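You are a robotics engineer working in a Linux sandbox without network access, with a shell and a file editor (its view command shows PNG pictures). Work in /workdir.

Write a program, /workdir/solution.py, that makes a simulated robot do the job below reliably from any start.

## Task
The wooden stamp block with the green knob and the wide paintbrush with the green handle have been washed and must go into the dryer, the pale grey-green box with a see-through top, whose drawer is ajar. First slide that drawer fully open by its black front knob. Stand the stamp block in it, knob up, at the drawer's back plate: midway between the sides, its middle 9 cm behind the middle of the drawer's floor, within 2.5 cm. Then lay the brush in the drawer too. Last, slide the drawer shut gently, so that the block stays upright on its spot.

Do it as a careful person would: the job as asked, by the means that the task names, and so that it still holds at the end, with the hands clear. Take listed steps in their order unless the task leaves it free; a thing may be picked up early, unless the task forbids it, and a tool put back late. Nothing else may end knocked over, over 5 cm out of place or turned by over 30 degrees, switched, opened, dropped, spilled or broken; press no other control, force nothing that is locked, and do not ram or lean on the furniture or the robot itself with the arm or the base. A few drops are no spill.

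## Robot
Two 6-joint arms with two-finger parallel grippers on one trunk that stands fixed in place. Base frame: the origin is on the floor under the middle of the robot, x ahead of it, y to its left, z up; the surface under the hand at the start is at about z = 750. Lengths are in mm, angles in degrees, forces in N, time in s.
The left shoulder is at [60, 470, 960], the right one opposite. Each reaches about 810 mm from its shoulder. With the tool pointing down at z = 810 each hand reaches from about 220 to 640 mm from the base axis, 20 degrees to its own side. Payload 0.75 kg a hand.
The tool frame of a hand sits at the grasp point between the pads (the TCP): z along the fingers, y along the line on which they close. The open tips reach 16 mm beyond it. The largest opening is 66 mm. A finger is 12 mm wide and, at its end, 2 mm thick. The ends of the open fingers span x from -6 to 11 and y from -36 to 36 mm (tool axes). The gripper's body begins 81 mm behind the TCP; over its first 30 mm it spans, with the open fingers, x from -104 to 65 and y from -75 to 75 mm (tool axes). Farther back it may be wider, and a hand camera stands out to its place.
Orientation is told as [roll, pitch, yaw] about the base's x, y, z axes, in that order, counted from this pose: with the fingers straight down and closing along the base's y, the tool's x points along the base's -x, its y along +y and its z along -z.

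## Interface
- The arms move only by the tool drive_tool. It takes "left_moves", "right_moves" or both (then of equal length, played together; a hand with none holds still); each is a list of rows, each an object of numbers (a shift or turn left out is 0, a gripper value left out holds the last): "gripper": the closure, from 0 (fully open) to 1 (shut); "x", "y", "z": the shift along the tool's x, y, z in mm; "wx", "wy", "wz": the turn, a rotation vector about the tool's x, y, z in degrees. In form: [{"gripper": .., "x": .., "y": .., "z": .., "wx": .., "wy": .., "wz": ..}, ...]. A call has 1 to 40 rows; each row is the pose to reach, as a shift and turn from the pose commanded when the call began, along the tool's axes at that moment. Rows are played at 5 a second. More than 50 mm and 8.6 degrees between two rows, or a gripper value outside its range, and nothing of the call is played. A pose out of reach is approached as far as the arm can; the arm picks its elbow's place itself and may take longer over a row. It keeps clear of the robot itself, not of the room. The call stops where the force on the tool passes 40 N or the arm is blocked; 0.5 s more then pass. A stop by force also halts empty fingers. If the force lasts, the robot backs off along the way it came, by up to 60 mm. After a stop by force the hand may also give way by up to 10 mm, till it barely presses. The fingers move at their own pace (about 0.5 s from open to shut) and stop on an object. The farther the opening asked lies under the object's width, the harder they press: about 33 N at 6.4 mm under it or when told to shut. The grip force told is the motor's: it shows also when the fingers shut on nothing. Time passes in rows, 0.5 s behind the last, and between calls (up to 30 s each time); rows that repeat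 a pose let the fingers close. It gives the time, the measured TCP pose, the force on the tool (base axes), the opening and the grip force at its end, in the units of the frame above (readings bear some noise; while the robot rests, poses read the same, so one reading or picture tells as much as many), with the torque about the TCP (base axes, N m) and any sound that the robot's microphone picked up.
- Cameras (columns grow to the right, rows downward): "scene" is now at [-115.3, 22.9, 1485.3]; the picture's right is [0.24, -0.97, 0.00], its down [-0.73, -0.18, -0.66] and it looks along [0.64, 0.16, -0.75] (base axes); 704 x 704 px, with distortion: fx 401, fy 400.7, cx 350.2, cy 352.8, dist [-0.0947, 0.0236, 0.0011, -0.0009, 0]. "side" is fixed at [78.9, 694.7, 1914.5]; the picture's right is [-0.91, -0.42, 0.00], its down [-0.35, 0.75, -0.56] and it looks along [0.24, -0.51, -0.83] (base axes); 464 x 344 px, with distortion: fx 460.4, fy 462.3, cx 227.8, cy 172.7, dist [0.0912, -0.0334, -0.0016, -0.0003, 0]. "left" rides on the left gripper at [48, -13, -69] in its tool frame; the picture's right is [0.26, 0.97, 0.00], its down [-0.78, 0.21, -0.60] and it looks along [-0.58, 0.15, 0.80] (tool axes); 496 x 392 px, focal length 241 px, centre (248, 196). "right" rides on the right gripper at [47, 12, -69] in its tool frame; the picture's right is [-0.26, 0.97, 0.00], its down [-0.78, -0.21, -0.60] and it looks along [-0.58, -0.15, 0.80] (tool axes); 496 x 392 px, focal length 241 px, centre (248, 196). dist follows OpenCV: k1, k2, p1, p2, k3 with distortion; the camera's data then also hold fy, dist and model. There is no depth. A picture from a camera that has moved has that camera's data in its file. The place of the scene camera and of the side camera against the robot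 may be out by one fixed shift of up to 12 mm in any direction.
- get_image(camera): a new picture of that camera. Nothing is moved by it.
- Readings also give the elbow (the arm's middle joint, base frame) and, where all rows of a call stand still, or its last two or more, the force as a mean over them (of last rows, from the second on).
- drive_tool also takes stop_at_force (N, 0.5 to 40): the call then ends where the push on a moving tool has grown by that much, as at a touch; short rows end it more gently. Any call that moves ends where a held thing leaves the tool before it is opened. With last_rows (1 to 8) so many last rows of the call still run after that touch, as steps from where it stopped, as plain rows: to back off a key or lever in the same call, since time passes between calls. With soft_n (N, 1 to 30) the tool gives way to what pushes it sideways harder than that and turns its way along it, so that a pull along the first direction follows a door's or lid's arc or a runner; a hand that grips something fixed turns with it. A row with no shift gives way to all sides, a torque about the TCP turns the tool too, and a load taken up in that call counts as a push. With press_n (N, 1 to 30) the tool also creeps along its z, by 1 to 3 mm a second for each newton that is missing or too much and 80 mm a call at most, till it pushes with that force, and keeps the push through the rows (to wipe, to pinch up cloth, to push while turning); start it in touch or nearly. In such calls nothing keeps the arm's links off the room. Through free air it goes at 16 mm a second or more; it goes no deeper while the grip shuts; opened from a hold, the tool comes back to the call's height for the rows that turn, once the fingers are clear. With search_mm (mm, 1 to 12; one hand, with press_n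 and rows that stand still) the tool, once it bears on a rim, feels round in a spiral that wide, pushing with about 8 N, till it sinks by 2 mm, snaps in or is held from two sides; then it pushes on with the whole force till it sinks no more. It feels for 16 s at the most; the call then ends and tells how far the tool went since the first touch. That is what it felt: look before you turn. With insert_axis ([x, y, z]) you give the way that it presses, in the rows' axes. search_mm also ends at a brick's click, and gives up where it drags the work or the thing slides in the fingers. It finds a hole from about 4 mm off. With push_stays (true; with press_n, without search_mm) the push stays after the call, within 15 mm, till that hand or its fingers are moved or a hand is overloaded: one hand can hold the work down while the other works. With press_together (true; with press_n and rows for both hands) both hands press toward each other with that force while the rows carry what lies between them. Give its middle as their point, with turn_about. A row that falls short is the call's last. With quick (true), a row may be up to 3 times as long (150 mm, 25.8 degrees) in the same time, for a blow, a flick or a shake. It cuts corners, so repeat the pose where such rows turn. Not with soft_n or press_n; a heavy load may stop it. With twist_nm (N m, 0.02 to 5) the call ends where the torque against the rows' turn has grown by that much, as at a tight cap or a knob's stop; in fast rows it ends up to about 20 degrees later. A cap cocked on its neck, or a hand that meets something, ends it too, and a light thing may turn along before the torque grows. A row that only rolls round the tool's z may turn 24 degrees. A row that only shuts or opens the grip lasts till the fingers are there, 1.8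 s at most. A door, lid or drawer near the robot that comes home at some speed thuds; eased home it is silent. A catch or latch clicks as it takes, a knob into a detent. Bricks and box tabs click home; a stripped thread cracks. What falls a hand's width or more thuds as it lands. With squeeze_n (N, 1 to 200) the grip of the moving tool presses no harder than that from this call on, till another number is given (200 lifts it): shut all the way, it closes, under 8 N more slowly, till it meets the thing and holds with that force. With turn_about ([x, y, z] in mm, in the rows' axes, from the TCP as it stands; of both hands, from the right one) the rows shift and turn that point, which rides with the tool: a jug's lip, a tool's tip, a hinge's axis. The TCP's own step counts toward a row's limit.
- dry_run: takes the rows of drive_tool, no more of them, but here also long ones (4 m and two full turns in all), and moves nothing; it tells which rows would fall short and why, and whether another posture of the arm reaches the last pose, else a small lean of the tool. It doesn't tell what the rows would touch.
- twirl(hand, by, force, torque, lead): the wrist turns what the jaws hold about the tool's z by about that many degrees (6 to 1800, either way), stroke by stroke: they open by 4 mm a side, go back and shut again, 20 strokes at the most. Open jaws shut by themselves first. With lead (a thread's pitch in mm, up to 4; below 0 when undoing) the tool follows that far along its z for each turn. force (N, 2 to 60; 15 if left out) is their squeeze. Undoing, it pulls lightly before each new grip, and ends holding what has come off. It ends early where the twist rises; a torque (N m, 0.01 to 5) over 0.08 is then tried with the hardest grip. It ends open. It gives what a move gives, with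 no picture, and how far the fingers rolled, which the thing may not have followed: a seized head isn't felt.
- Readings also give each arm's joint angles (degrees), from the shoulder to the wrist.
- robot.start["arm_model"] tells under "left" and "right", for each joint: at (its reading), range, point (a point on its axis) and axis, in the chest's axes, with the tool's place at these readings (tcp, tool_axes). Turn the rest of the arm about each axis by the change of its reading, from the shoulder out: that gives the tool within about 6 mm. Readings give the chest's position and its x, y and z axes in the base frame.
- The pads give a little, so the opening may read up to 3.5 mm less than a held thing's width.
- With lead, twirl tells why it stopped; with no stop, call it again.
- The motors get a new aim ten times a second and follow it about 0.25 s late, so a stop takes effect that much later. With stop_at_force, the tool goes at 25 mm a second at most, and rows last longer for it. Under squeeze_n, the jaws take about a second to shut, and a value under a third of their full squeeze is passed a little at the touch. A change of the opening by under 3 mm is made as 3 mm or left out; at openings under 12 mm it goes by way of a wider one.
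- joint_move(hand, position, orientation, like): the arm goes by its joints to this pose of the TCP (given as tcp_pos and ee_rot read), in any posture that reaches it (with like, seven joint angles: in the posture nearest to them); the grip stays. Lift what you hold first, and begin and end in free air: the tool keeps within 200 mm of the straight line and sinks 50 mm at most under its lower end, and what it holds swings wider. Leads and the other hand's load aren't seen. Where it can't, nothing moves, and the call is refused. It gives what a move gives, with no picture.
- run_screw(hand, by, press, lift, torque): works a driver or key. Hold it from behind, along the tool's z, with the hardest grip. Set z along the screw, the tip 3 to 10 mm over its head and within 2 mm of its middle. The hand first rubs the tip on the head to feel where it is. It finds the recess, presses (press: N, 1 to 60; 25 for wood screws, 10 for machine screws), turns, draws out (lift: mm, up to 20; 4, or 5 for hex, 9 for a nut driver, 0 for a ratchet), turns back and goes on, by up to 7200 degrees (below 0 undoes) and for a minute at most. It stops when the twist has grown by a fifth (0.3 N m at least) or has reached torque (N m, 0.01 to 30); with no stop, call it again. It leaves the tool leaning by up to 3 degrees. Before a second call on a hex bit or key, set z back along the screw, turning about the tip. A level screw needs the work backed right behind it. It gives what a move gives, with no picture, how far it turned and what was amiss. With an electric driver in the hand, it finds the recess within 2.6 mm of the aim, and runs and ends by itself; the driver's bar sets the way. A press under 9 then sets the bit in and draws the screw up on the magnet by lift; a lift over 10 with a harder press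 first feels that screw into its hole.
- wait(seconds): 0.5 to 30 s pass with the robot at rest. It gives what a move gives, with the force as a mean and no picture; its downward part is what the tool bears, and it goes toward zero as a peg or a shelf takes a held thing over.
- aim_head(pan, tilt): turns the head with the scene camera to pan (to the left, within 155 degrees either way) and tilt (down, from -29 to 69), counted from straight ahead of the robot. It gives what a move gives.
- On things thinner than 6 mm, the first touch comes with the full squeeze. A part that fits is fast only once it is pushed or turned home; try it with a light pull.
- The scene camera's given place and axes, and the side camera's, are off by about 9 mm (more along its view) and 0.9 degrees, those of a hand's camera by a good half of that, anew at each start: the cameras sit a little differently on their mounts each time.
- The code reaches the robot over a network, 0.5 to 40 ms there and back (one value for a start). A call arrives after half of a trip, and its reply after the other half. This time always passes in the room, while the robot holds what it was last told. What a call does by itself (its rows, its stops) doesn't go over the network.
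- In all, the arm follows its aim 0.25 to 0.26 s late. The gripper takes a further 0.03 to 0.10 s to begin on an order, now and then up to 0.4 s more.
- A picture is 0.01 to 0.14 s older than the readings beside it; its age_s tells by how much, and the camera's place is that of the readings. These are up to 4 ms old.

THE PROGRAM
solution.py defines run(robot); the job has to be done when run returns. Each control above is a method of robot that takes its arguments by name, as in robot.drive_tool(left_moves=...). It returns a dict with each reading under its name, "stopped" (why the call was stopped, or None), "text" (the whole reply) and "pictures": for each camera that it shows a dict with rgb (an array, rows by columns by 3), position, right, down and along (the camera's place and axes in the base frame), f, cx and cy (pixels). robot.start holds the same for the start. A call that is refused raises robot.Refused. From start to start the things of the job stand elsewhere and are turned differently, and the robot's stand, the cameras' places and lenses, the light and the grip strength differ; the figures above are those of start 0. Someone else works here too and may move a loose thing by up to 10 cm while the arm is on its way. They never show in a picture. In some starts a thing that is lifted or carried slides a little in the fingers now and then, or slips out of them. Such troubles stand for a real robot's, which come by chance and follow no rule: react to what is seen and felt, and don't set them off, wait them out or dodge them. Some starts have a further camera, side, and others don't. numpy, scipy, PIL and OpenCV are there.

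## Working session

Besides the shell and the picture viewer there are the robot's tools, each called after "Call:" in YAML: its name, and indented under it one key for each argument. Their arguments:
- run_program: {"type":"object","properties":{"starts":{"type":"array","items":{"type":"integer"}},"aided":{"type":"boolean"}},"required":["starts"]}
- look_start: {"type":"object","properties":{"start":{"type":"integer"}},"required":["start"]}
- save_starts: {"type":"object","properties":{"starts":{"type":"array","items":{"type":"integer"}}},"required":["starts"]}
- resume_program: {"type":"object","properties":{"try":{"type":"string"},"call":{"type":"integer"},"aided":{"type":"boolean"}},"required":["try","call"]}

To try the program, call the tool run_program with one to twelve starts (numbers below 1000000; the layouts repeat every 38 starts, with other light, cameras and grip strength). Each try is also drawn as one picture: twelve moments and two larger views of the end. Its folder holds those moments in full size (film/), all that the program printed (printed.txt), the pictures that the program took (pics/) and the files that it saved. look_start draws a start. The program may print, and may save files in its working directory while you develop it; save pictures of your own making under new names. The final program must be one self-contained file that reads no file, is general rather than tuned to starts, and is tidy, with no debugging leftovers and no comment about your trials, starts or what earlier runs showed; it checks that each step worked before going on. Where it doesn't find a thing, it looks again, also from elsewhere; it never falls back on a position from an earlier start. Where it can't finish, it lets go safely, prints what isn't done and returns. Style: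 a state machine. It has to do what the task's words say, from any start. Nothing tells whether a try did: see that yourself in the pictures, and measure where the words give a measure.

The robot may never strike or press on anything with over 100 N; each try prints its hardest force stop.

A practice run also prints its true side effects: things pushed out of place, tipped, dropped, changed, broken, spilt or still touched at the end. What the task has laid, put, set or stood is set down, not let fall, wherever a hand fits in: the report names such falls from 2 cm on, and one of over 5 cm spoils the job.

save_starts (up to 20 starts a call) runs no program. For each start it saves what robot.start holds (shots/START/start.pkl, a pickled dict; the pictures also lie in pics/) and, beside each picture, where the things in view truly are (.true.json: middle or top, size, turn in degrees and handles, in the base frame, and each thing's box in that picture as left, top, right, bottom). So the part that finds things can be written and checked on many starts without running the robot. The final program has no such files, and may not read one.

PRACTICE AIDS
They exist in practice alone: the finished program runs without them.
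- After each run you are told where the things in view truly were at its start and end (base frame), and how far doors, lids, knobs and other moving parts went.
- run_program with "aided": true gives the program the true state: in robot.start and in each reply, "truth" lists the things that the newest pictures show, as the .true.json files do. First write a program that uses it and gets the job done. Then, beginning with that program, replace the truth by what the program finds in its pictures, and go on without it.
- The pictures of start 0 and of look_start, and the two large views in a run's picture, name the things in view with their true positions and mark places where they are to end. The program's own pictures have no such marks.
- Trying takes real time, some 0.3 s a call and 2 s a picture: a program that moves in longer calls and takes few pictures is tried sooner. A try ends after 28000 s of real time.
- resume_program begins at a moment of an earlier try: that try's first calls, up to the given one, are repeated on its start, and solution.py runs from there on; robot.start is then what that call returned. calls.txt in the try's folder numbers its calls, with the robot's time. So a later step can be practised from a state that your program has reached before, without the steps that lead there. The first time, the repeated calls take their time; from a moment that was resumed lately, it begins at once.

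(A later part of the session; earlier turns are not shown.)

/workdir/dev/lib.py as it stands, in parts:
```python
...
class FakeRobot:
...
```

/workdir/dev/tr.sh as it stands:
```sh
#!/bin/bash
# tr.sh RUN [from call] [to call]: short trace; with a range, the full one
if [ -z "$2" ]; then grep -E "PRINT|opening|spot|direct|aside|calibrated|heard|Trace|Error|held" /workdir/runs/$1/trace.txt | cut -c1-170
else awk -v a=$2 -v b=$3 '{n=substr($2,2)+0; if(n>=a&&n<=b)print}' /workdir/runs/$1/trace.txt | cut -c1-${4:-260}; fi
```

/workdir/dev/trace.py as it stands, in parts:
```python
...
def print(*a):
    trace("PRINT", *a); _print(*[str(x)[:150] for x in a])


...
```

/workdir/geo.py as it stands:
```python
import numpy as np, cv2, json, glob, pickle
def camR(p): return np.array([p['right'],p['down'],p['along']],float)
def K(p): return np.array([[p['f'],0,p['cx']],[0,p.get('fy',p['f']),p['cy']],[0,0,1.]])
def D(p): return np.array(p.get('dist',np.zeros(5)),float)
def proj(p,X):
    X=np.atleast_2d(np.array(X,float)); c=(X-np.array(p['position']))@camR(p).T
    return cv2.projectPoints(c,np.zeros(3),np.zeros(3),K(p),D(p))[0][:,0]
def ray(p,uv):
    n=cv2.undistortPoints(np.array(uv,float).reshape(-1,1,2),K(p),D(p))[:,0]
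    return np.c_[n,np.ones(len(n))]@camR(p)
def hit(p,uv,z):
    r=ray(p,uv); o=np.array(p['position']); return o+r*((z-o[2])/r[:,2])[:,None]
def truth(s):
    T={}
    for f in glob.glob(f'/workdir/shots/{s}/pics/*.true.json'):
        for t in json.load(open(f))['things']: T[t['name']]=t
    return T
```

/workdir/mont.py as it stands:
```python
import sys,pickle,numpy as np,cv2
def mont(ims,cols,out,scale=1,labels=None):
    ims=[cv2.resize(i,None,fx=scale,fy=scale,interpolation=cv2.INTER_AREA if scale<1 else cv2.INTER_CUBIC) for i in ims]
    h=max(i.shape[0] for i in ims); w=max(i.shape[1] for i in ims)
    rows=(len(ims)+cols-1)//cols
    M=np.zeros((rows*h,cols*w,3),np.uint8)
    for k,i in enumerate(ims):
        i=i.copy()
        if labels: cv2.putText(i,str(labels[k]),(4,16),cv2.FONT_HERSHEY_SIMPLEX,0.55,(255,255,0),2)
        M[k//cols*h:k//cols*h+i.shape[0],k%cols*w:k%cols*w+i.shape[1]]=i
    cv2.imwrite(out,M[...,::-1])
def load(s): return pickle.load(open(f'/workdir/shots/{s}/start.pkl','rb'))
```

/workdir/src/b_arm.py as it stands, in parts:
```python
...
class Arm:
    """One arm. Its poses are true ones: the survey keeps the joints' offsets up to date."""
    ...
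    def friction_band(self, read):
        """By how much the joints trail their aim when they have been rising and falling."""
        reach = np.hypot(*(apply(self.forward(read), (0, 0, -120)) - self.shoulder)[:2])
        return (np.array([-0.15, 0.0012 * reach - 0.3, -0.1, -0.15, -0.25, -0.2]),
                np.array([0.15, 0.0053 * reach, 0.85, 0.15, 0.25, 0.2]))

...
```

Call:
run_program:
  starts: [25,26,28,29,2,12]
  aided: true

```text
start 25: the program ran to its end; ended at 519 s after 250 calls; force stops 0; side effects: stamp tipped; stamp on the floor; stamp was dropped, not set down; picture: runs/016_start25/film.png
truly, at the start (base frame, mm): dryer drawer middle [636.0, 135.0, 782.0], slid to 50.0 (shut 0.0, open 205.0); rubber stamp middle [285.0, 118.0, 783.0], turned -90.0 degrees; dryer tray top [682.0, 135.0, 765.0], turned -90.0 degrees; wide brush middle [314.0, -200.0, 756.0], turned 142.0 degrees; gesso cup middle [520.0, -70.0, 771.0], turned -90.0 degrees; gesso pump middle [659.0, -165.0, 923.0], slid to -0.0 (shut 0.0, open 13.0); mixing cup middle [620.0, -65.0, 771.0], turned -90.0 degrees; practice canvas board middle [535.0, -295.0, 752.0], turned -86.0 degrees; gesso bottle middle [670.0, -165.0, 820.0], turned -90.0 degrees
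truly, at the end (base frame, mm): dryer drawer middle [481.0, 136.0, 782.0], slid to 205.0 (shut 0.0, open 205.0); rubber stamp middle [501.0, 842.0, 14.0], turned -86.0 degrees; dryer tray top [527.0, 136.0, 765.0], turned -90.0 degrees; wide brush middle [314.0, -200.0, 756.0], turned 142.0 degrees; paint rag middle [292.0, -655.0, 751.0], its own corners [[200.0, -589.0, 751.0], [230.0, -747.0, 753.0], [384.0, -722.0, 753.0], [359.0, -564.0, 751.0]], 100% lying open; wheel head middle [535.0, -480.0, 789.0], turned to -0.0 degrees (shut 0.0, open 360.0); banding wheel middle [535.0, -480.0, 765.0], turned -90.0 degrees; half-done ring painting middle [490.0, -685.0, 752.0], turned -96.0 degrees
truly, parts that move: dryer drawer slides from 0 (shut) to 205 (open) mm: 50 at the start, 50 to 205 on the way, 205 at the end; gesso pump slides from 0 (shut) to 13 (open) mm: -0 at the start, -0 to -0 on the way, -0 at the end; wheel head turns from 0 (shut) to 360 (open) degrees: -0 at the start, -0 to -0 on the way, -0 at the end; mixer power button slides from 0 (shut) to 2 (open) mm: -0 at the start, -0 to -0 on the way, -0 at the end; dryer dial turns from 0 (shut) to 180 (open) degrees: 0 at the start, 0 to 0 on the way, 0 at the end; mixer cup slides from 0 (shut) to 4 (open) mm: -0 at the start, -0 to -0 on the way, -0 at the end; dryer fan turns from 0 (shut) to 360 (open) degrees: 0 at the start, 0 to 0 on the way, -0 at the end; mixer counterweight turns from 0 (shut) to 360 (open) degrees: 0 at the start, 0 to 0 on the way, 0 at the end
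Could not set a thing down: test drop
Could not stand the stamp at the back plate: the stamp is not to be found
Could not stand the stamp at the back plate: the stamp is not to be found
Could not stand the stamp at the back plate: the stamp is not to be found
Could not stand the stamp at the back plate: the stamp is not to be found
Could not stand the stamp at the back plate: the stamp is not to be found
Not done: stand the stamp at the back plate; lay the brush in the drawer; slide the drawer shut; see that the stamp still stands; take the hands clear

start 26: the program ran to its end; ended at 352 s after 223 calls; force stops 0; side effects: none; picture: runs/016_start26/film.png
truly, at the start (base frame, mm): dryer drawer middle [637.0, 185.0, 782.0], slid to 50.0 (shut 0.0, open 205.0); rubber stamp middle [327.0, 220.0, 783.0], turned -90.0 degrees; dryer tray top [682.0, 185.0, 765.0], turned -90.0 degrees; wide brush middle [326.0, 93.0, 756.0], turned -151.0 degrees; gesso cup middle [520.0, -20.0, 771.0], turned -90.0 degrees; gesso pump middle [659.0, -115.0, 923.0], slid to -0.0 (shut 0.0, open 13.0); mixing cup middle [620.0, -15.0, 771.0], turned -90.0 degrees; gesso bottle middle [670.0, -115.0, 820.0], turned -90.0 degrees; practice canvas board middle [535.0, -245.0, 752.0], turned -86.0 degrees
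truly, at the end (base frame, mm): dryer drawer middle [683.0, 185.0, 782.0], slid to 3.1 (shut 0.0, open 205.0); rubber stamp middle [815.0, 183.0, 800.0], turned -85.0 degrees; dryer tray top [728.0, 185.0, 765.0], turned -90.0 degrees; wide brush middle [685.0, 191.0, 773.0], turned 90.0 degrees; paint rag middle [292.0, -605.0, 751.0], its own corners [[200.0, -539.0, 751.0], [230.0, -697.0, 753.0], [384.0, -672.0, 753.0], [359.0, -514.0, 751.0]], 100% lying open; wheel head middle [535.0, -430.0, 789.0], turned to -0.0 degrees (shut 0.0, open 360.0); half-done ring painting middle [490.0, -635.0, 752.0], turned -96.0 degrees; banding wheel middle [535.0, -430.0, 765.0], turned -90.0 degrees
truly, parts that move: dryer drawer slides from 0 (shut) to 205 (open) mm: 50 at the start, -0 to 205 on the way, 3.1 at the end; gesso pump slides from 0 (shut) to 13 (open) mm: -0 at the start, -0 to -0 on the way, -0 at the end; wheel head turns from 0 (shut) to 360 (open) degrees: -0 at the start, -0 to -0 on the way, -0 at the end; mixer power button slides from 0 (shut) to 2 (open) mm: -0 at the start, -0 to -0 on the way, -0 at the end; mixer cup slides from 0 (shut) to 4 (open) mm: -0 at the start, -0 to -0 on the way, -0 at the end; mixer counterweight turns from 0 (shut) to 360 (open) degrees: 0 at the start, 0 to 0 on the way, 0 at the end; dryer dial turns from 0 (shut) to 180 (open) degrees: 0 at the start, 0 to 0 on the way, 0 at the end; dryer fan turns from 0 (shut) to 360 (open) degrees: 0 at the start, -0.2 to 0 on the way, -0.2 at the end
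Could not set a thing down: test drop
Could not set a thing down: test drop
Done: the stamp stands on its spot and the brush lies in the shut drawer.

start 28: the program ran to its end; ended at 308 s after 190 calls; force stops 0; side effects: none; picture: runs/016_start28/film.png
truly, at the start (base frame, mm): dryer drawer middle [586.0, 185.0, 782.0], slid to 50.0 (shut 0.0, open 205.0); rubber stamp middle [283.0, 208.0, 783.0], turned -90.0 degrees; dryer tray top [632.0, 185.0, 765.0], turned -90.0 degrees; wide brush middle [306.0, -180.0, 756.0], turned 86.0 degrees; gesso cup middle [470.0, -20.0, 771.0], turned -90.0 degrees; gesso pump middle [609.0, -115.0, 923.0], slid to -0.0 (shut 0.0, open 13.0); mixing cup middle [570.0, -15.0, 771.0], turned -90.0 degrees; practice canvas board middle [485.0, -245.0, 752.0], turned -86.0 degrees; gesso bottle middle [620.0, -115.0, 820.0], turned -90.0 degrees
truly, at the end (base frame, mm): dryer drawer middle [636.0, 185.0, 782.0], slid to -0.0 (shut 0.0, open 205.0); rubber stamp middle [766.0, 187.0, 800.0], turned -89.0 degrees; dryer tray top [682.0, 185.0, 765.0], turned -90.0 degrees; wide brush middle [666.0, 187.0, 773.0], turned 75.0 degrees; paint rag middle [242.0, -605.0, 751.0], its own corners [[150.0, -539.0, 751.0], [180.0, -697.0, 753.0], [334.0, -672.0, 753.0], [309.0, -514.0, 751.0]], 100% lying open; wheel head middle [485.0, -430.0, 789.0], turned to -0.0 degrees (shut 0.0, open 360.0); half-done ring painting middle [440.0, -635.0, 752.0], turned -96.0 degrees
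truly, parts that move: dryer drawer slides from 0 (shut) to 205 (open) mm: 50 at the start, -0 to 205 on the way, -0 at the end; gesso pump slides from 0 (shut) to 13 (open) mm: -0 at the start, -0 to -0 on the way, -0 at the end; wheel head turns from 0 (shut) to 360 (open) degrees: -0 at the start, -0 to -0 on the way, -0 at the end; mixer power button slides from 0 (shut) to 2 (open) mm: -0 at the start, -0 to -0 on the way, -0 at the end; mixer cup slides from 0 (shut) to 4 (open) mm: -0 at the start, -0 to -0 on the way, -0 at the end; dryer dial turns from 0 (shut) to 180 (open) degrees: 0 at the start, 0 to 0 on the way, 0 at the end; dryer fan turns from 0 (shut) to 360 (open) degrees: 0 at the start, 0 to 0 on the way, 0 at the end; mixer counterweight turns from 0 (shut) to 360 (open) degrees: 0 at the start, 0 to 0 on the way, 0 at the end
Could not set a thing down: test drop
Could not set a thing down: test drop
Done: the stamp stands on its spot and the brush lies in the shut drawer.

start 29: the program ran to its end; ended at 519 s after 267 calls; force stops 0; side effects: none; picture: runs/016_start29/film.png
truly, at the start (base frame, mm): dryer drawer middle [637.0, 135.0, 782.0], slid to 50.0 (shut 0.0, open 205.0); rubber stamp middle [283.0, 111.0, 783.0], turned -90.0 degrees; dryer tray top [682.0, 135.0, 765.0], turned -90.0 degrees; wide brush middle [356.0, -104.0, 756.0], turned 89.0 degrees; gesso cup middle [520.0, -70.0, 771.0], turned -90.0 degrees; gesso pump middle [659.0, -165.0, 923.0], slid to -0.0 (shut 0.0, open 13.0); mixing cup middle [620.0, -65.0, 771.0], turned -90.0 degrees; gesso bottle middle [670.0, -165.0, 820.0], turned -90.0 degrees; practice canvas board middle [535.0, -295.0, 752.0], turned -86.0 degrees
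truly, at the end (base frame, mm): dryer drawer middle [686.0, 136.0, 782.0], slid to -0.0 (shut 0.0, open 205.0); rubber stamp middle [810.0, 133.0, 800.0], turned 102.0 degrees; dryer tray top [731.0, 136.0, 765.0], turned -90.0 degrees; wide brush middle [688.0, 130.0, 773.0], turned 90.0 degrees; paint rag middle [292.0, -655.0, 751.0], its own corners [[200.0, -589.0, 751.0], [230.0, -747.0, 753.0], [384.0, -722.0, 753.0], [359.0, -564.0, 751.0]], 100% lying open; wheel head middle [535.0, -480.0, 789.0], turned to -0.0 degrees (shut 0.0, open 360.0); banding wheel middle [535.0, -480.0, 765.0], turned -90.0 degrees; half-done ring painting middle [490.0, -685.0, 752.0], turned -96.0 degrees
truly, parts that move: dryer drawer slides from 0 (shut) to 205 (open) mm: 50 at the start, -0 to 205 on the way, -0 at the end; gesso pump slides from 0 (shut) to 13 (open) mm: -0 at the start, -0 to -0 on the way, -0 at the end; wheel head turns from 0 (shut) to 360 (open) degrees: -0 at the start, -0 to -0 on the way, -0 at the end; mixer power button slides from 0 (shut) to 2 (open) mm: -0 at the start, -0 to -0 on the way, -0 at the end; dryer dial turns from 0 (shut) to 180 (open) degrees: 0 at the start, 0 to 0 on the way, 0 at the end; dryer fan turns from 0 (shut) to 360 (open) degrees: 0 at the start, -0.1 to 0 on the way, 0 at the end; mixer cup slides from 0 (shut) to 4 (open) mm: -0 at the start, -0 to -0 on the way, -0 at the end; mixer counterweight turns from 0 (shut) to 360 (open) degrees: 0 at the start, 0 to 0 on the way, 0 at the end
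Could not set a thing down: test drop
Could not pick a thing up: the stamp is no longer there
Could not pick a thing up: the stamp is no longer there
Could not set a thing down: test drop
Done: the stamp stands on its spot and the brush lies in the shut drawer.

start 2: the program ran to its end; ended at 624 s after 391 calls; force stops 1, the hardest at 40 N; side effects: none; picture: runs/016_start2/film.png
truly, at the start (base frame, mm): dryer drawer middle [686.0, 135.0, 782.0], slid to 50.0 (shut 0.0, open 205.0); rubber stamp middle [391.0, 161.0, 783.0], turned -90.0 degrees; dryer tray top [732.0, 135.0, 765.0], turned -90.0 degrees; wide brush middle [281.0, -172.0, 756.0], turned 98.0 degrees; gesso cup middle [570.0, -70.0, 771.0], turned -90.0 degrees; gesso pump middle [709.0, -165.0, 923.0], slid to -0.0 (shut 0.0, open 13.0); practice canvas board middle [585.0, -295.0, 752.0], turned -86.0 degrees; mixing cup middle [670.0, -65.0, 771.0], turned -90.0 degrees; gesso bottle middle [720.0, -165.0, 820.0], turned -90.0 degrees
truly, at the end (base frame, mm): dryer drawer middle [736.0, 136.0, 782.0], slid to 0.0 (shut 0.0, open 205.0); rubber stamp middle [863.0, 133.0, 800.0], turned -101.0 degrees; dryer tray top [781.0, 136.0, 765.0], turned -90.0 degrees; wide brush middle [761.0, 134.0, 773.0], turned 90.0 degrees; paint rag middle [342.0, -655.0, 751.0], its own corners [[250.0, -589.0, 751.0], [280.0, -747.0, 753.0], [434.0, -722.0, 753.0], [409.0, -564.0, 751.0]], 100% lying open; wheel head middle [585.0, -480.0, 789.0], turned to -0.0 degrees (shut 0.0, open 360.0)
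truly, parts that move: dryer drawer slides from 0 (shut) to 205 (open) mm: 50 at the start, 0 to 205 on the way, 0 at the end; gesso pump slides from 0 (shut) to 13 (open) mm: -0 at the start, -0 to -0 on the way, -0 at the end; wheel head turns from 0 (shut) to 360 (open) degrees: -0 at the start, -0 to -0 on the way, -0 at the end; mixer power button slides from 0 (shut) to 2 (open) mm: -0 at the start, -0 to -0 on the way, -0 at the end; dryer dial turns from 0 (shut) to 180 (open) degrees: 0 at the start, 0 to 0 on the way, 0 at the end; dryer fan turns from 0 (shut) to 360 (open) degrees: 0 at the start, -0.4 to 0 on the way, -0.4 at the end; mixer cup slides from 0 (shut) to 4 (open) mm: -0 at the start, -0 to -0 on the way, -0 at the end; mixer counterweight turns from 0 (shut) to 360 (open) degrees: 0 at the start, 0 to 0 on the way, 0 at the end
Could not set a thing down: test drop
Could not set a thing down: test drop
Could not pick a thing up: the brush has moved
Could not set a thing down: the left arm stopped: stopped in row 9 (left hand): the force on the tool passed its limit at 40 N (the readings are from 
Could not slide the drawer open: it stands only 195 mm open
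Done: the stamp stands on its spot and the brush lies in the shut drawer.

start 12: the program ran to its end; ended at 360 s after 199 calls; force stops 0; side effects: none; picture: runs/016_start12/film.png
truly, at the start (base frame, mm): dryer drawer middle [425.0, 546.0, 782.0], slid to 50.0 (shut 0.0, open 205.0); rubber stamp middle [192.0, 286.0, 783.0], turned -45.0 degrees; dryer tray top [457.0, 578.0, 765.0], turned -45.0 degrees; wide brush middle [388.0, 100.0, 756.0], turned 133.0 degrees; gesso cup middle [488.0, 318.0, 771.0], turned -45.0 degrees; gesso pump middle [653.0, 349.0, 923.0], slid to -0.0 (shut 0.0, open 13.0); mixing cup middle [555.0, 392.0, 771.0], turned -45.0 degrees; paint dryer middle [513.0, 633.0, 802.0], turned -45.0 degrees; dryer dial middle [646.0, 646.0, 861.0], turned to 0.0 degrees (shut 0.0, open 180.0); gesso bottle middle [661.0, 357.0, 820.0], turned -45.0 degrees
truly, at the end (base frame, mm): dryer drawer middle [461.0, 581.0, 782.0], slid to -0.0 (shut 0.0, open 205.0); rubber stamp middle [546.0, 665.0, 800.0], turned 123.0 degrees; dryer tray top [493.0, 613.0, 765.0], turned -45.0 degrees; wide brush middle [475.0, 599.0, 773.0], turned 132.0 degrees; paint dryer middle [513.0, 633.0, 802.0], turned -45.0 degrees; gesso cup middle [488.0, 318.0, 771.0], turned -45.0 degrees
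truly, parts that move: dryer drawer slides from 0 (shut) to 205 (open) mm: 50 at the start, 0 to 202.2 on the way, -0 at the end; gesso pump slides from 0 (shut) to 13 (open) mm: -0 at the start, -0 to -0 on the way, -0 at the end; dryer dial turns from 0 (shut) to 180 (open) degrees: 0 at the start, 0 to 0 on the way, 0 at the end; pen drawer slides from 0 (shut) to 300 (open) mm: 0 at the start, 0 to 0 on the way, 0 at the end; mixer cup slides from 0 (shut) to 4 (open) mm: -0 at the start, -0 to -0 on the way, -0 at the end; mixer power button slides from 0 (shut) to 2 (open) mm: -0 at the start, -0 to -0 on the way, -0 at the end; wheel head turns from 0 (shut) to 360 (open) degrees: -0 at the start, -0 to -0 on the way, -0 at the end; dryer fan turns from 0 (shut) to 360 (open) degrees: 0 at the start, 0 to 0 on the way, 0 at the end
Could not set a thing down: test drop
Could not set a thing down: test drop
Done: the stamp stands on its spot and the brush lies in the shut drawer.
```

```bash
cd /workdir && grep -A3 DROPP runs/016_start25/trace.txt | cut -c1-150; echo; grep -n "SHUT_DRAWER" runs/016_start26/trace.txt | tail -32 | cut -c1-150; echo; bash dev/tr.sh 016_start2 | grep -v "spot\|opening" | cut -c1-200
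```

```text
 101.1 c51  SET_DOWN    PRINT DROPPING stamp [-129.9   -4.8  130. ]
 102.6 c52  SET_DOWN      l 4 g0.24 [494.1 131.9 876.3] F [-1.6  0.8  3.4] w 49.6 0.1 {'heard': 'thud'}
 104.2 c53  SET_DOWN      l 4 g1.00 [494.2 132.2 876.1] F [-7.9  6.3  1.3] w 0.0 20.7 {'heard': 'thud'}
 104.2 c53  SET_DOWN    PRINT Could not set a thing down: test drop

352: 317.9 c203 SHUT_DRAWER   l 16  [369.8 188.5 895.1] F [ 2.6 -1.1  5.9] w 65.7 0.2 
353: 317.9 c204 SHUT_DRAWER look 46 left
354: 317.9 c204 SHUT_DRAWER    knob [-229.7    1.7   58. ]
355: 317.9 c204 SHUT_DRAWER opening 206.2
356: 319.4 c205 SHUT_DRAWER   l 3 g0.33 [368.7 188.6 893.5] F [-0.8  0.1  6. ] w 43.6 0.0 
357: 320.9 c206 SHUT_DRAWER   l 5  [380.1 182.4 857.8] F [-8.4  7.7  4. ] w 43.6 0.0 
358: 320.9 c206 SHUT_DRAWER    line err [-2.1 -0.3 11.3] [-0.4  0.4  0.2]
359: 323.4 c207 SHUT_DRAWER   l 10  [394.5 173.3 823.5] F [-8.6  6.3  4. ] w 43.6 0.2 
360: 323.4 c207 SHUT_DRAWER    line err [ 0.6 -2.2 13. ] [-0.1  0.2  0. ]
361: 324.7 c208 SHUT_DRAWER   l 4  [393.7 174.1 822.7] F [ 0.9 -1.5  5.5] w 43.6 0.1 
362: 324.7 c208 SHUT_DRAWER    line err [-0.5 -0.9 11.3] [-0.3  0.4  0.3]
363: 325.8 c209 SHUT_DRAWER   l 3  [393.3 174.4 821.8] F [ 1.  -2.4  6.2] w 43.6 0.0 
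364: 325.8 c209 SHUT_DRAWER    line err [-0.9 -0.5 10.8] [-0.4  0.5  0.3]
365: 326.9 c210 SHUT_DRAWER   l 3  [392.9 174.9 821.3] F [ 2.2 -2.5  5.7] w 43.6 0.1 
366: 326.9 c210 SHUT_DRAWER    line err [-1.2 -0.2 10.5] [-0.4  0.5  0.3]
367: 328.4 c211 SHUT_DRAWER   l 4 g1.00 [394.  176.6 820.9] F [-1.2  0.8  7. ] w 23.2 33.4 
368: 334.6 c212 SHUT_DRAWER   l 28  [575.9 180.3 821.1] F [-18.8  11.5  -1.7] w 23.2 32.9 
369: 334.6 c212 SHUT_DRAWER    line err [-4.7  0.8  1.5] [-0.5  1.6  0.2]
370: 337.3 c213 SHUT_DRAWER   l 11  [592.3 180.9 821.1] F [-21.3   9.9  -1.4] w 23.2 33.1 
371: 337.3 c213 SHUT_DRAWER    line err [-5.1  1.   2.4] [-0.8  1.5  0.2]
372: 338.0 c214 SHUT_DRAWER   l 1  [596.7 180.7 821.4] F [-20.8  11.7  -1.5] w 23.2 33.3 
373: 338.7 c215 SHUT_DRAWER   l 1  [599.  180.7 821.3] F [-23.   12.4  -1.9] w 23.2 32.6 {'heard': 'click'}
374: 338.7 c215 SHUT_DRAWER felt True
375: 338.7 c215 SHUT_DRAWER opening 1.7
376: 339.4 c216 SHUT_DRAWER   l 1  [597.1 180.8 821.3] F [-9.2  3.8 -4.9] w 23.2 33.0 
377: 340.7 c217 SHUT_DRAWER   l 3 g0.33 [596.1 181.9 821.9] F [-10.1   6.4  -2.3] w 44.2 0.1 
378: 342.8 c218 SHUT_DRAWER   l 8  [574.  192.  904.5] F [13.4 -7.4 -5.6] w 44.2 0.0 
379: 342.8 c218 SHUT_DRAWER    line err [-0.3 -0.9 12.1] [-0.1  0.4  0.1]
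380: 344.1 c219 SHUT_DRAWER   l 3 g0.00 [573.4 192.  905.7] F [ 20.2 -10.7  -2.1] w 66.0 0.1 
381: 344.1 c220 SHUT_DRAWER look 47 left
382: 344.1 c220 SHUT_DRAWER    knob [-26.9  -0.   58. ]
383: 344.1 c220 SHUT_DRAWER opening 3.4

  75.2 c42  STAND_STAMP direct 13.5 1s [-19.    0.   72.5] up1.00 hx-12 hz0
  85.2 c44  STAND_STAMP aside 12.5 6s ('left', '[-370.   -90.    55.5] up1.00 hx90 hz0')
 104.5 c54  SET_DOWN    PRINT DROPPING stamp [-280.5   22.8  135.1]
 107.5 c56  SET_DOWN    PRINT Could not set a thing down: test drop
 114.4 c62  STAND_STAMP direct 13.5 1s [-19.    0.   72.5] up1.00 hx-12 hz0
 121.9 c64  STAND_STAMP aside 12.5 4s ('left', '[-370.   -90.    55.5] up1.00 hx90 hz0')
 174.5 c99  LAY_BRUSH   direct 69.5 0s [-113.    16.    22.8] up0.02 hx90 hz90
 182.3 c101 LAY_BRUSH   aside 6.6 3s ('right', '[-370.  -210.     5.8] up0.02 hx90 hz90')
 224.7 c129 SET_DOWN    PRINT DROPPING brush [-398.8 -290.2   95.5]
 228.0 c131 SET_DOWN    PRINT Could not set a thing down: test drop
 246.6 c139 LAY_BRUSH   direct 13.3 0s [-113.    16.    22.8] up0.02 hx90 hz90
 254.4 c141 LAY_BRUSH   aside 6.7 3s ('right', '[-370.  -210.     5.8] up0.02 hx90 hz90')
 261.0 c143 PICK_UP     PRINT Could not pick a thing up: the brush has moved
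 277.3 c150 LAY_BRUSH   direct 13.0 0s [-113.    16.    22.8] up0.02 hx90 hz90
 285.6 c152 LAY_BRUSH   aside 6.7 3s ('right', '[-370.  -210.     5.8] up0.02 hx90 hz90')
 340.5 c188 LAY_BRUSH   direct 4.7 0s [-113.    16.    22.8] up0.02 hx90 hz90
 372.5 c210 SET_DOWN    PRINT Could not set a thing down: the left arm stopped: stopped in row 9 (left hand): the force on the tool passed its limit at 40 N (the readings
 416.7 c238 CLEAR_WAY   aside 14.2 3s ('left', '[-370.  -150.     5.8] up0.02 hx90 hz90')
 493.4 c297 LAY_BRUSH   direct 4.7 0s [-113.    16.    22.8] up0.02 hx90 hz90
 557.1 c345 OPEN_DRAWER PRINT Could not slide the drawer open: it stands only 195 mm open
 610.5 c383 SHUT_DRAWER   l 1  [644.2 115.8 814.7] F [-18.4  15.    6.5] w 20.7 23.0 {'heard': 'click'}
```

```bash
cd /workdir && grep "line err\|PRINT\|joint_move\|touched" runs/016_start26/trace.txt | cut -c1-110 | sed -n 22,75p
```

```text
 166.0 c93  OPEN_DRAWER    line err [-0.5 -0.9  3. ] [-0.2  0.1  0.1]
 166.9 c94  OPEN_DRAWER    line err [ 1.1 -0.4  0.4] [ 0.3 -0.1 -0.1]
 173.2 c96  OPEN_DRAWER    line err [-2.1 -0.6 -0.7] [-0.5  0.2  0.1]
 175.3 c97  OPEN_DRAWER    line err [-2.5  0.1 -0.9] [-0.5  0.6  0.1]
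 180.8 c102 OPEN_DRAWER    line err [-0.8  0.3  3.8] [-0.4  0.5  0.1]
 190.4 c111 PICK_UP        line err [-1.4  0.   3.8] [-0.5 -0.  -0. ]
 194.1 c114 PICK_UP        line err [ 0.7 -1.9  4.9] [ 0.2 -0.  -0.4]
 195.0 c115 PICK_UP        line err [ 0.2 -1.3  1. ] [ 0.3 -0.1  0.1]
 198.6 c117 PICK_UP        line err [ 0.2 -1.9  5.3] [-0.1  0.4  0. ]
 203.0 c119 SET_DOWN    PRINT DROPPING stamp [-40.6   1.7 151.9]
 206.0 c121 SET_DOWN    PRINT Could not set a thing down: test drop
 218.6 c130 PICK_UP        line err [-0.8 -1.5  3.1] [-0.1  0.2  0. ]
 222.2 c133 PICK_UP        line err [-0.6 -0.4  2.5] [-0.1  0.3  0.1]
 223.1 c134 PICK_UP        line err [ 0.4 -1.1  0.8] [ 0.2 -0.3  0.2]
 226.7 c136 PICK_UP        line err [ 0.8 -0.7  5.2] [-0.1  0.3  0.2]
 230.3 c140 SET_DOWN       line err [-0.4  1.1 -0.7] [-0.6  0.8  0.1]
 232.0 c141 SET_DOWN       line err [-1.4 -1.3  1. ] [-0.1  0.5  0.1]
 233.1 c142 SET_DOWN       line err [0.7 0.1 1.1] [ 0.  -0.1 -0.2]
 237.4 c149 SET_DOWN    touched -1.5
 241.0 c151 SET_DOWN       line err [-0.2 -0.6  4.4] [-0.1  0.  -0.1]
 259.8 c163 PICK_UP        line err [-0.3 -0.1  4.6] [-0.2 -0.2 -0.2]
 262.8 c166 PICK_UP        line err [ 1.1 -0.4  4.3] [ 0.1 -0.1 -0.1]
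 264.3 c167 PICK_UP        line err [0.3 0.2 4.2] [ 0.1 -0.1 -0.1]
 269.4 c174 PICK_UP     touched 0.6
 276.4 c180 PICK_UP        line err [ 0.9 -1.8 12.2] [ 0.2 -0.1 -0.1]
 292.4 c185 SET_DOWN       line err [-1.3 -0.5 10.6] [0.2 0.3 0.2]
 293.5 c186 SET_DOWN       line err [-0.3  0.9 -0.1] [ 0.1  0.2 -0. ]
 294.6 c187 SET_DOWN       line err [-0.6 -0.4  0.1] [-0.1 -0.3 -0. ]
 295.7 c188 SET_DOWN       line err [-0.5  0.7 -0.5] [0.2 0.2 0.1]
 298.5 c193 SET_DOWN    touched 1.9
 302.2 c195 SET_DOWN       line err [ 1.6 -1.6 13.7] [0.1 0.  0.3]
 320.9 c206 SHUT_DRAWER    line err [-2.1 -0.3 11.3] [-0.4  0.4  0.2]
 323.4 c207 SHUT_DRAWER    line err [ 0.6 -2.2 13. ] [-0.1  0.2  0. ]
 324.7 c208 SHUT_DRAWER    line err [-0.5 -0.9 11.3] [-0.3  0.4  0.3]
 325.8 c209 SHUT_DRAWER    line err [-0.9 -0.5 10.8] [-0.4  0.5  0.3]
 326.9 c210 SHUT_DRAWER    line err [-1.2 -0.2 10.5] [-0.4  0.5  0.3]
 334.6 c212 SHUT_DRAWER    line err [-4.7  0.8  1.5] [-0.5  1.6  0.2]
 337.3 c213 SHUT_DRAWER    line err [-5.1  1.   2.4] [-0.8  1.5  0.2]
 342.8 c218 SHUT_DRAWER    line err [-0.3 -0.9 12.1] [-0.1  0.4  0.1]
 346.7 c222 CHECK_STAMP PRINT Done: the stamp stands on its spot and the brush lies in the shut drawer.
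```

```bash
cd /workdir && bash dev/tr.sh 016_start26 166 181 250; grep -c . runs/016_start26/calls.txt; sed -n '174,180p' runs/016_start26/calls.txt | cut -c1-400; cd dev; python3 - <<'E'
from lib import *
for run in sorted(glob.glob('/workdir/runs/01[256]_*')):
    G=pickle.load(open(run+'/log.pkl','rb')); o=[]
    for m in G['moves']:
        if 'read' in m and m['side']=='left': o.append((m['read']-m['aim'])[1:3].sum())
    o=np.array(o); print(os.path.basename(run),'%.2f %.2f  first/last median %.2f %.2f'%(o.min(),o.max(),np.median(o[:12]),np.median(o[-12:])))
E
```

```text
 262.8 c166 PICK_UP       l 5  [252.9 121.  786.7] F [ 1.7 -3.4  6.3] w 31.6 0.0 
 262.8 c166 PICK_UP        line err [ 1.1 -0.4  4.3] [ 0.1 -0.1 -0.1]
 264.3 c167 PICK_UP       l 5  [251.7 121.  773.9] F [ 2.5 -2.4  5.5] w 31.6 0.1 
 264.3 c167 PICK_UP        line err [0.3 0.2 4.2] [ 0.1 -0.1 -0.1]
 265.0 c168 PICK_UP       l 1  [251.6 120.9 771. ] F [ 2.5 -1.9  6.2] w 31.6 0.0 
 265.7 c169 PICK_UP       l 1  [251.6 120.9 768.9] F [ 1.5 -2.4  6.2] w 31.6 0.1 
 266.4 c170 PICK_UP       l 1  [251.1 120.8 766.4] F [ 2.4 -1.1  5.6] w 31.6 0.1 
 267.2 c171 PICK_UP       l 1  [250.9 121.3 765.9] F [ 1.5 -3.6  5.6] w 31.6 0.0 
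 268.0 c172 PICK_UP       l 1  [250.4 121.5 765.4] F [0.  1.2 4.4] w 31.6 0.1 
 268.7 c173 PICK_UP       l 1  [250.2 121.6 765.3] F [ 0.5 -0.1  4.6] w 31.6 0.0 
 268.7 c173 PICK_UP     felt True
 269.4 c174 PICK_UP       l 1  [247.8 126.1 765.2] F [-1.1  0.8 -7.7] w 31.6 0.1 
 269.4 c174 PICK_UP     touched 0.6
 270.7 c175 PICK_UP       l 3 g0.74 [247.8 126.2 765.4] F [ 2.7 -6.5 -5.7] w 16.6 0.1 
 271.4 c176 PICK_UP       l 1  [248.1 125.6 765.5] F [ 3.4 -4.3 -4.9] w 16.6 0.0 
 272.1 c177 PICK_UP       l 1  [248.4 124.4 765.6] F [-1.1  1.6 -1.8] w 16.6 0.0 
 272.1 c177 PICK_UP     felt True
 272.8 c178 PICK_UP       l 1  [246.8 128.5 766. ] F [ 1.  -3.7 -9. ] w 16.6 0.2 
 274.3 c179 PICK_UP       l 4 g1.00 [245.8 130.3 766.4] F [-1.4  3.1 -1. ] w 10.7 33.4 
 276.4 c180 PICK_UP       l 8  [250.1 127.2 848.7] F [ 0.   0.2 -9.9] w 10.7 32.6 
 276.4 c180 PICK_UP        line err [ 0.9 -1.8 12.2] [ 0.2 -0.1 -0.1]
 276.4 c181 PICK_UP     look 40 left
 276.4 c181 SET_DOWN    ENTER
223
174 269.4 s drive_tool
175 270.7 s drive_tool
176 271.4 s drive_tool
177 272.1 s drive_tool
178 272.8 s drive_tool
179 274.3 s drive_tool
180 276.4 s drive_tool
012_start15 -0.14 3.86  first/last median 1.05 1.02
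012_start16 -0.13 3.62  first/last median 1.05 1.05
012_start17 -0.06 3.96  first/last median 1.16 1.58
012_start18 -0.37 3.77  first/last median 1.04 1.25
012_start19 -0.39 3.80  first/last median 0.91 0.80
012_start20 -0.15 3.79  first/last median 1.26 0.87
012_start21 -0.09 3.51  first/last median 1.15 1.53
012_start22 -0.23 3.47  first/last median 1.16 0.98
012_start23 -0.27 3.93  first/last median 1.17 1.26
012_start24 0.01 3.94  first/last median 1.05 0.90
015_start63 -0.11 3.83  first/last median 1.17 0.86
015_start64 -0.11 3.83  first/last median 0.89 0.88
015_start65 0.30 3.98  first/last median 1.08 0.95
015_start66 -0.36 3.82  first/last median 0.99 1.00
015_start67 -0.67 4.07  first/last median 1.01 0.57
015_start68 -0.25 3.68  first/last median 1.15 0.79
015_start70 -0.14 3.72  first/last median 1.10 0.87
015_start71 -0.67 3.92  first/last median 1.04 0.79
015_start72 -0.05 3.90  first/last median 1.34 0.96
015_start73 -0.38 4.10  first/last median 1.06 0.94
015_start74 -0.18 3.67  first/last median 1.14 0.98
015_start75 -0.05 3.61  first/last median 1.04 0.94
016_start12 -0.57 3.30  first/last median 0.94 0.83
016_start2 -0.94 3.72  first/last median 1.21 1.10
016_start25 -0.16 3.88  first/last median 1.11 1.05
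016_start26 -2.81 3.22  first/last median 0.87 -1.63
016_start28 -0.17 3.52  first/last median 1.05 0.92
016_start29 -0.46 3.94  first/last median 1.08 0.60
```

```bash
cd /workdir && cat > solution.py <<'E'
import numpy as np
def run(robot):
    for i in range(7):
        r = robot.drive_tool(left_moves=[dict(z=2.5)])
        print(r["left_tcp_pos"], r["left_ee_rot"], r["left_ft_force"], [(k, v) for k, v in r.items() if not k.startswith(("left_", "right_", "chest", "head")) and k not in ("text", "pictures", "truth", "time")])
    print(r["text"][:1500])
E
```

```text
(no output)
```

Call:
resume_program:
  try: "016_start26"
  call: 167
  aided: true

```text
start 26: the program ran to its end; ended at 269 s after 7 calls; force stops 0; side effects: stamp was dropped, not set down; rubber stamp was let fall 6 cm into its place; picture: runs/017_start26/film.png
truly, at the start (base frame, mm): dryer drawer middle [637.0, 185.0, 782.0], slid to 50.0 (shut 0.0, open 205.0); rubber stamp middle [327.0, 220.0, 783.0], turned -90.0 degrees; dryer tray top [682.0, 185.0, 765.0], turned -90.0 degrees; wide brush middle [326.0, 93.0, 756.0], turned -151.0 degrees; gesso cup middle [520.0, -20.0, 771.0], turned -90.0 degrees; gesso pump middle [659.0, -115.0, 923.0], slid to -0.0 (shut 0.0, open 13.0); mixing cup middle [620.0, -15.0, 771.0], turned -90.0 degrees; gesso bottle middle [670.0, -115.0, 820.0], turned -90.0 degrees; practice canvas board middle [535.0, -245.0, 752.0], turned -86.0 degrees
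truly, at the end (base frame, mm): dryer drawer middle [481.0, 186.0, 782.0], slid to 205.0 (shut 0.0, open 205.0); rubber stamp middle [613.0, 184.0, 800.0], turned -85.0 degrees; dryer tray top [527.0, 186.0, 765.0], turned -90.0 degrees; wide brush middle [252.0, 140.0, 756.0], turned -90.0 degrees; gesso cup middle [520.0, -20.0, 771.0], turned -90.0 degrees; paint rag middle [292.0, -605.0, 751.0], its own corners [[200.0, -539.0, 751.0], [230.0, -697.0, 753.0], [384.0, -672.0, 753.0], [359.0, -514.0, 751.0]], 100% lying open; mixing cup middle [620.0, -15.0, 771.0], turned -90.0 degrees; wheel head middle [535.0, -430.0, 789.0], turned to -0.0 degrees (shut 0.0, open 360.0); half-done ring painting middle [490.0, -635.0, 752.0], turned -96.0 degrees; banding wheel middle [535.0, -430.0, 765.0], turned -90.0 degrees
truly, parts that move: dryer drawer slides from 0 (shut) to 205 (open) mm: 50 at the start, 49.3 to 205 on the way, 205 at the end; gesso pump slides from 0 (shut) to 13 (open) mm: -0 at the start, -0 to -0 on the way, -0 at the end; wheel head turns from 0 (shut) to 360 (open) degrees: -0 at the start, -0 to -0 on the way, -0 at the end; mixer power button slides from 0 (shut) to 2 (open) mm: -0 at the start, -0 to -0 on the way, -0 at the end; mixer cup slides from 0 (shut) to 4 (open) mm: -0 at the start, -0 to -0 on the way, -0 at the end; mixer counterweight turns from 0 (shut) to 360 (open) degrees: 0 at the start, 0 to 0 on the way, 0 at the end; dryer dial turns from 0 (shut) to 180 (open) degrees: 0 at the start, 0 to 0 on the way, 0 at the end; dryer fan turns from 0 (shut) to 360 (open) degrees: 0 at the start, -0.1 to 0 on the way, -0.1 at the end
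[251.7, 120.9, 771.0] [-2.6, -0.9, 83.8] [2.0, -2.0, 6.5] [('stopped', None), ("left joints allow a turn about the tool's z of", [320.0, -20.0])]
[251.4, 121.2, 768.6] [-2.5, -1.0, 83.8] [1.1, 0.5, 6.1] [('stopped', None), ("left joints allow a turn about the tool's z of", [320.0, -20.0])]
[251.0, 121.4, 766.1] [-2.4, -1.0, 83.5] [-0.2, -0.2, 5.4] [('stopped', None), ("left joints allow a turn about the tool's z of", [170.0, -20.0])]
[250.8, 121.4, 766.0] [-2.4, -1.0, 83.4] [0.7, -0.3, 5.3] [('stopped', None), ("left joints allow a turn about the tool's z of", [170.0, -20.0])]
[250.8, 121.5, 765.9] [-2.3, -1.0, 83.4] [0.1, 0.3, 5.9] [('stopped', None), ("left joints allow a turn about the tool's z of", [170.0, -20.0])]
[250.7, 121.6, 765.7] [-2.3, -1.0, 83.4] [-0.2, 0.8, 5.4] [('stopped', None), ("left joints allow a turn about the tool's z of", [170.0, -20.0])]
[250.7, 121.7, 765.6] [-2.3, -1.0, 83.4] [0.2, 0.5, 5.3] [('stopped', None), ("left joints allow a turn about the tool's z of", [170.0, -20.0])]
time: 269.3
left_tcp_pos: [250.7, 121.7, 765.6]
left_ee_rot: [-2.3, -1.0, 83.4]
left_ft_force: [0.2, 0.5, 5.3]
left_torque: [0.34, 0.08, -0.06]
left_width: 31.6
left_grip_force: 0.1
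left_joint angles: [62.6, 29.4, 0.0, 109.7, -3.8, 40.4, 148.8]
left_elbow: [152.3, 292.9, 1192.0]
right_tcp_pos: [247.8, -520.8, 1070.8]
right_ee_rot: [-0.4, -0.5, 0.0]
right_ft_force: [0.3, 0.0, -0.1]
right_torque: [-0.01, -0.01, -0.01]
right_width: 66.0
right_grip_force: 0.1
right_joint angles: [-14.8, -31.6, 0.0, 117.0, -0.2, 94.0, -14.9]
right_elbow: [-42.9, -442.8, 1247.0]
left joints allow a turn about the tool's z of: [170.0, -20.0]
chest position: [-0.0, -0.1, 959.9]
chest axes: [[1.0, 0.0, 0.0], [0.0, 1.0, 0.0], [0.0, 0.0, 1.0]]
head pan, tilt: [2.8, 53.0]
```

```bash
cd /workdir/dev && python3 - <<'E'
from lib import *
st=load(0); A={s:Arm(FakeRobot(st),s) for s in ('left','right')}
for run in sorted(glob.glob('/workdir/runs/01[256]_*')):
    G=pickle.load(open(run+'/log.pkl','rb')); o=[]
    for m in G['moves']:
        if 'read' in m and len(m['path'])>5 and m['width']>60:
            a=A[m['side']]; lag=m['read']-m['aim']; o.append(lag-np.clip(lag,*a.friction_band(m['read'])))
    o=np.array(o); print(os.path.basename(run),np.abs(o).max(0), 'median last', np.median(np.abs(o[-5:]).max(1)).round(2))
E
cd ..; bash dev/tr.sh 016_start2 200 222 230
```

```text
012_start15 [0.34 0.34 0.51 0.61 0.38 1.17] median last 0.23
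012_start16 [0.3  0.38 0.48 0.69 0.44 0.49] median last 0.28
012_start17 [0.39 0.24 0.37 1.41 0.56 1.37] median last 0.37
012_start18 [0.17 0.57 0.57 0.44 0.31 0.3 ] median last 0.49
012_start19 [0.33 0.46 0.53 0.68 0.35 0.62] median last 0.26
012_start20 [0.44 0.37 0.28 0.5  0.43 0.75] median last 0.3
012_start21 [1.03 0.51 0.78 1.43 0.92 1.21] median last 0.4
012_start22 [0.54 0.44 0.46 1.12 0.48 0.63] median last 0.21
012_start23 [0.29 0.4  0.47 0.43 0.43 0.39] median last 0.27
012_start24 [0.46 0.54 0.57 0.66 0.66 0.92] median last 0.14
015_start63 [0.44 0.39 0.51 0.46 0.4  0.46] median last 0.19
015_start64 [0.34 0.41 0.32 1.06 0.5  0.76] median last 0.25
015_start65 [0.38 0.23 0.42 0.65 0.25 0.52] median last 0.25
015_start66 [0.28 0.34 0.65 0.98 0.56 1.02] median last 0.22
015_start67 [0.55 0.42 0.66 0.8  0.77 0.6 ] median last 0.62
015_start68 [0.54 0.54 0.56 0.82 0.72 0.66] median last 0.3
015_start70 [0.32 0.25 0.56 0.67 0.77 0.6 ] median last 0.5
015_start71 [0.54 0.61 0.92 0.25 0.47 0.64] median last 0.24
015_start72 [0.21 0.34 0.56 0.72 0.47 0.71] median last 0.27
015_start73 [0.24 0.4  0.36 0.89 0.34 1.  ] median last 0.22
015_start74 [0.24 0.35 0.51 1.24 0.23 1.19] median last 0.35
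015_start75 [0.24 0.18 0.22 0.8  0.51 0.82] median last 0.22
016_start12 [0.48 0.41 0.54 0.45 0.26 0.52] median last 0.24
016_start2 [0.31 0.34 0.57 0.73 0.47 0.7 ] median last 0.25
016_start25 [0.24 0.39 0.57 0.54 0.86 0.59] median last 0.24
016_start26 [0.72 1.72 2.5  1.4  2.81 1.64] median last 2.07
016_start28 [0.25 0.28 0.31 0.68 0.37 0.7 ] median last 0.22
016_start29 [0.34 0.58 0.46 0.97 0.58 1.1 ] median last 0.45
 357.9 c200 PICK_UP       l 1  [299.3 -42.1 761.7] F [-5.4 10.4  6.7] w 32.7 1.0 
 357.9 c200 PICK_UP     touched 1.7
 359.2 c201 PICK_UP       l 3 g0.74 [299.3 -42.8 761.3] F [ 1.  -0.7  5.7] w 16.6 0.0 
 359.9 c202 PICK_UP       l 1  [299.5 -42.9 761.3] F [-1.9  3.2  9.1] w 16.8 0.6 
 360.6 c203 PICK_UP       l 1  [299.8 -43.1 761.3] F [-0.4  0.2 12.3] w 17.5 1.4 
 360.6 c203 PICK_UP     felt True
 361.3 c204 PICK_UP       l 1  [299.8 -43.1 761.3] F [-1.3  1.8  9.2] w 17.2 1.9 
 362.8 c205 PICK_UP       l 4 g1.00 [299.8 -43.9 761.4] F [-1.8  2.2  5.5] w 10.8 23.1 
 365.0 c206 PICK_UP       l 8  [303.1 -42.3 831.9] F [-2.6  4.4 -8.6] w 10.8 22.7 
 365.0 c206 PICK_UP        line err [ 0.5 -0.1  0.5] [-0.   0.2  0.2]
 365.0 c207 PICK_UP     look 53 left
 365.0 c207 SET_DOWN    ENTER
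 370.2 c208 SET_DOWN      l 23  [555.1 162.1 860. ] F [-18.9   3.2  10.7] w 10.8 22.7 
 370.2 c208 SET_DOWN    carried peak 142
 370.2 c209 SET_DOWN    look 54 left
 372.5 c210 SET_DOWN      l 9  [571.3 161.1 859.5] F [13.  -6.3  3.6] w 10.8 23.2 {'stopped': 'stopped in row 9 (left hand): the force on the tool passed its limit at 40 N (the readings are from after the stop); the commanded pose
 372.5 c210 SET_DOWN    PRINT Could not set a thing down: the left arm stopped: stopped in row 9 (left hand): the force on the tool passed its limit at 40 N (the readings are from after the stop); the commanded pose is now the mea
 372.5 c210 RECOVER     ENTER
 372.5 c211 RECOVER     look 55 left
 372.5 c211 SET_DOWN    ENTER
 373.3 c212 SET_DOWN      joint_move 
 374.2 c213 SET_DOWN      l 2  [556.1 176.3 841.1] F [-23.6  10.8   0.4] w 10.6 23.0 
 374.2 c213 SET_DOWN    carried peak 110
 374.2 c214 SET_DOWN    look 56 left
 376.0 c215 SET_DOWN      l 6  [554.4 177.8 792.8] F [ 6.4 -2.7  5.5] w 10.8 23.3 
 376.0 c215 SET_DOWN       line err [-1.4  0.  -4.4] [-0.6 -0.2  0.1]
 376.9 c216 SET_DOWN      l 2  [554.7 178.1 791.1] F [14.3 -8.2 -5.8] w 10.8 23.2 
 376.9 c216 SET_DOWN       line err [-0.3  1.3 -5.9] [-0.3 -0.2 -0.2]
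 377.8 c217 SET_DOWN      l 2  [554.9 177.1 797.2] F [ 21.1 -10.1  -6.3] w 10.8 23.2 
 377.8 c217 SET_DOWN       line err [-0.8  0.4 -0.5] [-0.1 -0.1 -0.1]
 378.9 c218 SET_DOWN      l 3  [553.1 177.5 784.3] F [-6.2  3.3  3.2] w 10.8 23.4 
 378.9 c218 SET_DOWN       line err [-2.2  0.8 -3.5] [-0.4 -0.2  0.1]
 379.9 c219 SET_DOWN      l 2  [556.8 176.5 782.1] F [-20.1  11.5   6.9] w 10.8 23.3 
 379.9 c219 SET_DOWN       line err [ 1.5 -0.8  4.4] [0.2 0.1 0.2]
 380.6 c220 SET_DOWN      l 1  [558.6 176.3 782. ] F [-19.   10.9   8.9] w 10.8 23.0 
 381.3 c221 SET_DOWN      l 1  [559.8 175.8 781.9] F [-11.6   5.8  10.4] w 10.8 22.8 
 381.3 c221 SET_DOWN    felt True
 382.0 c222 SET_DOWN      l 1  [559.9 175.7 781.9] F [-10.1   5.9   6.6] w 10.8 22.7 
```

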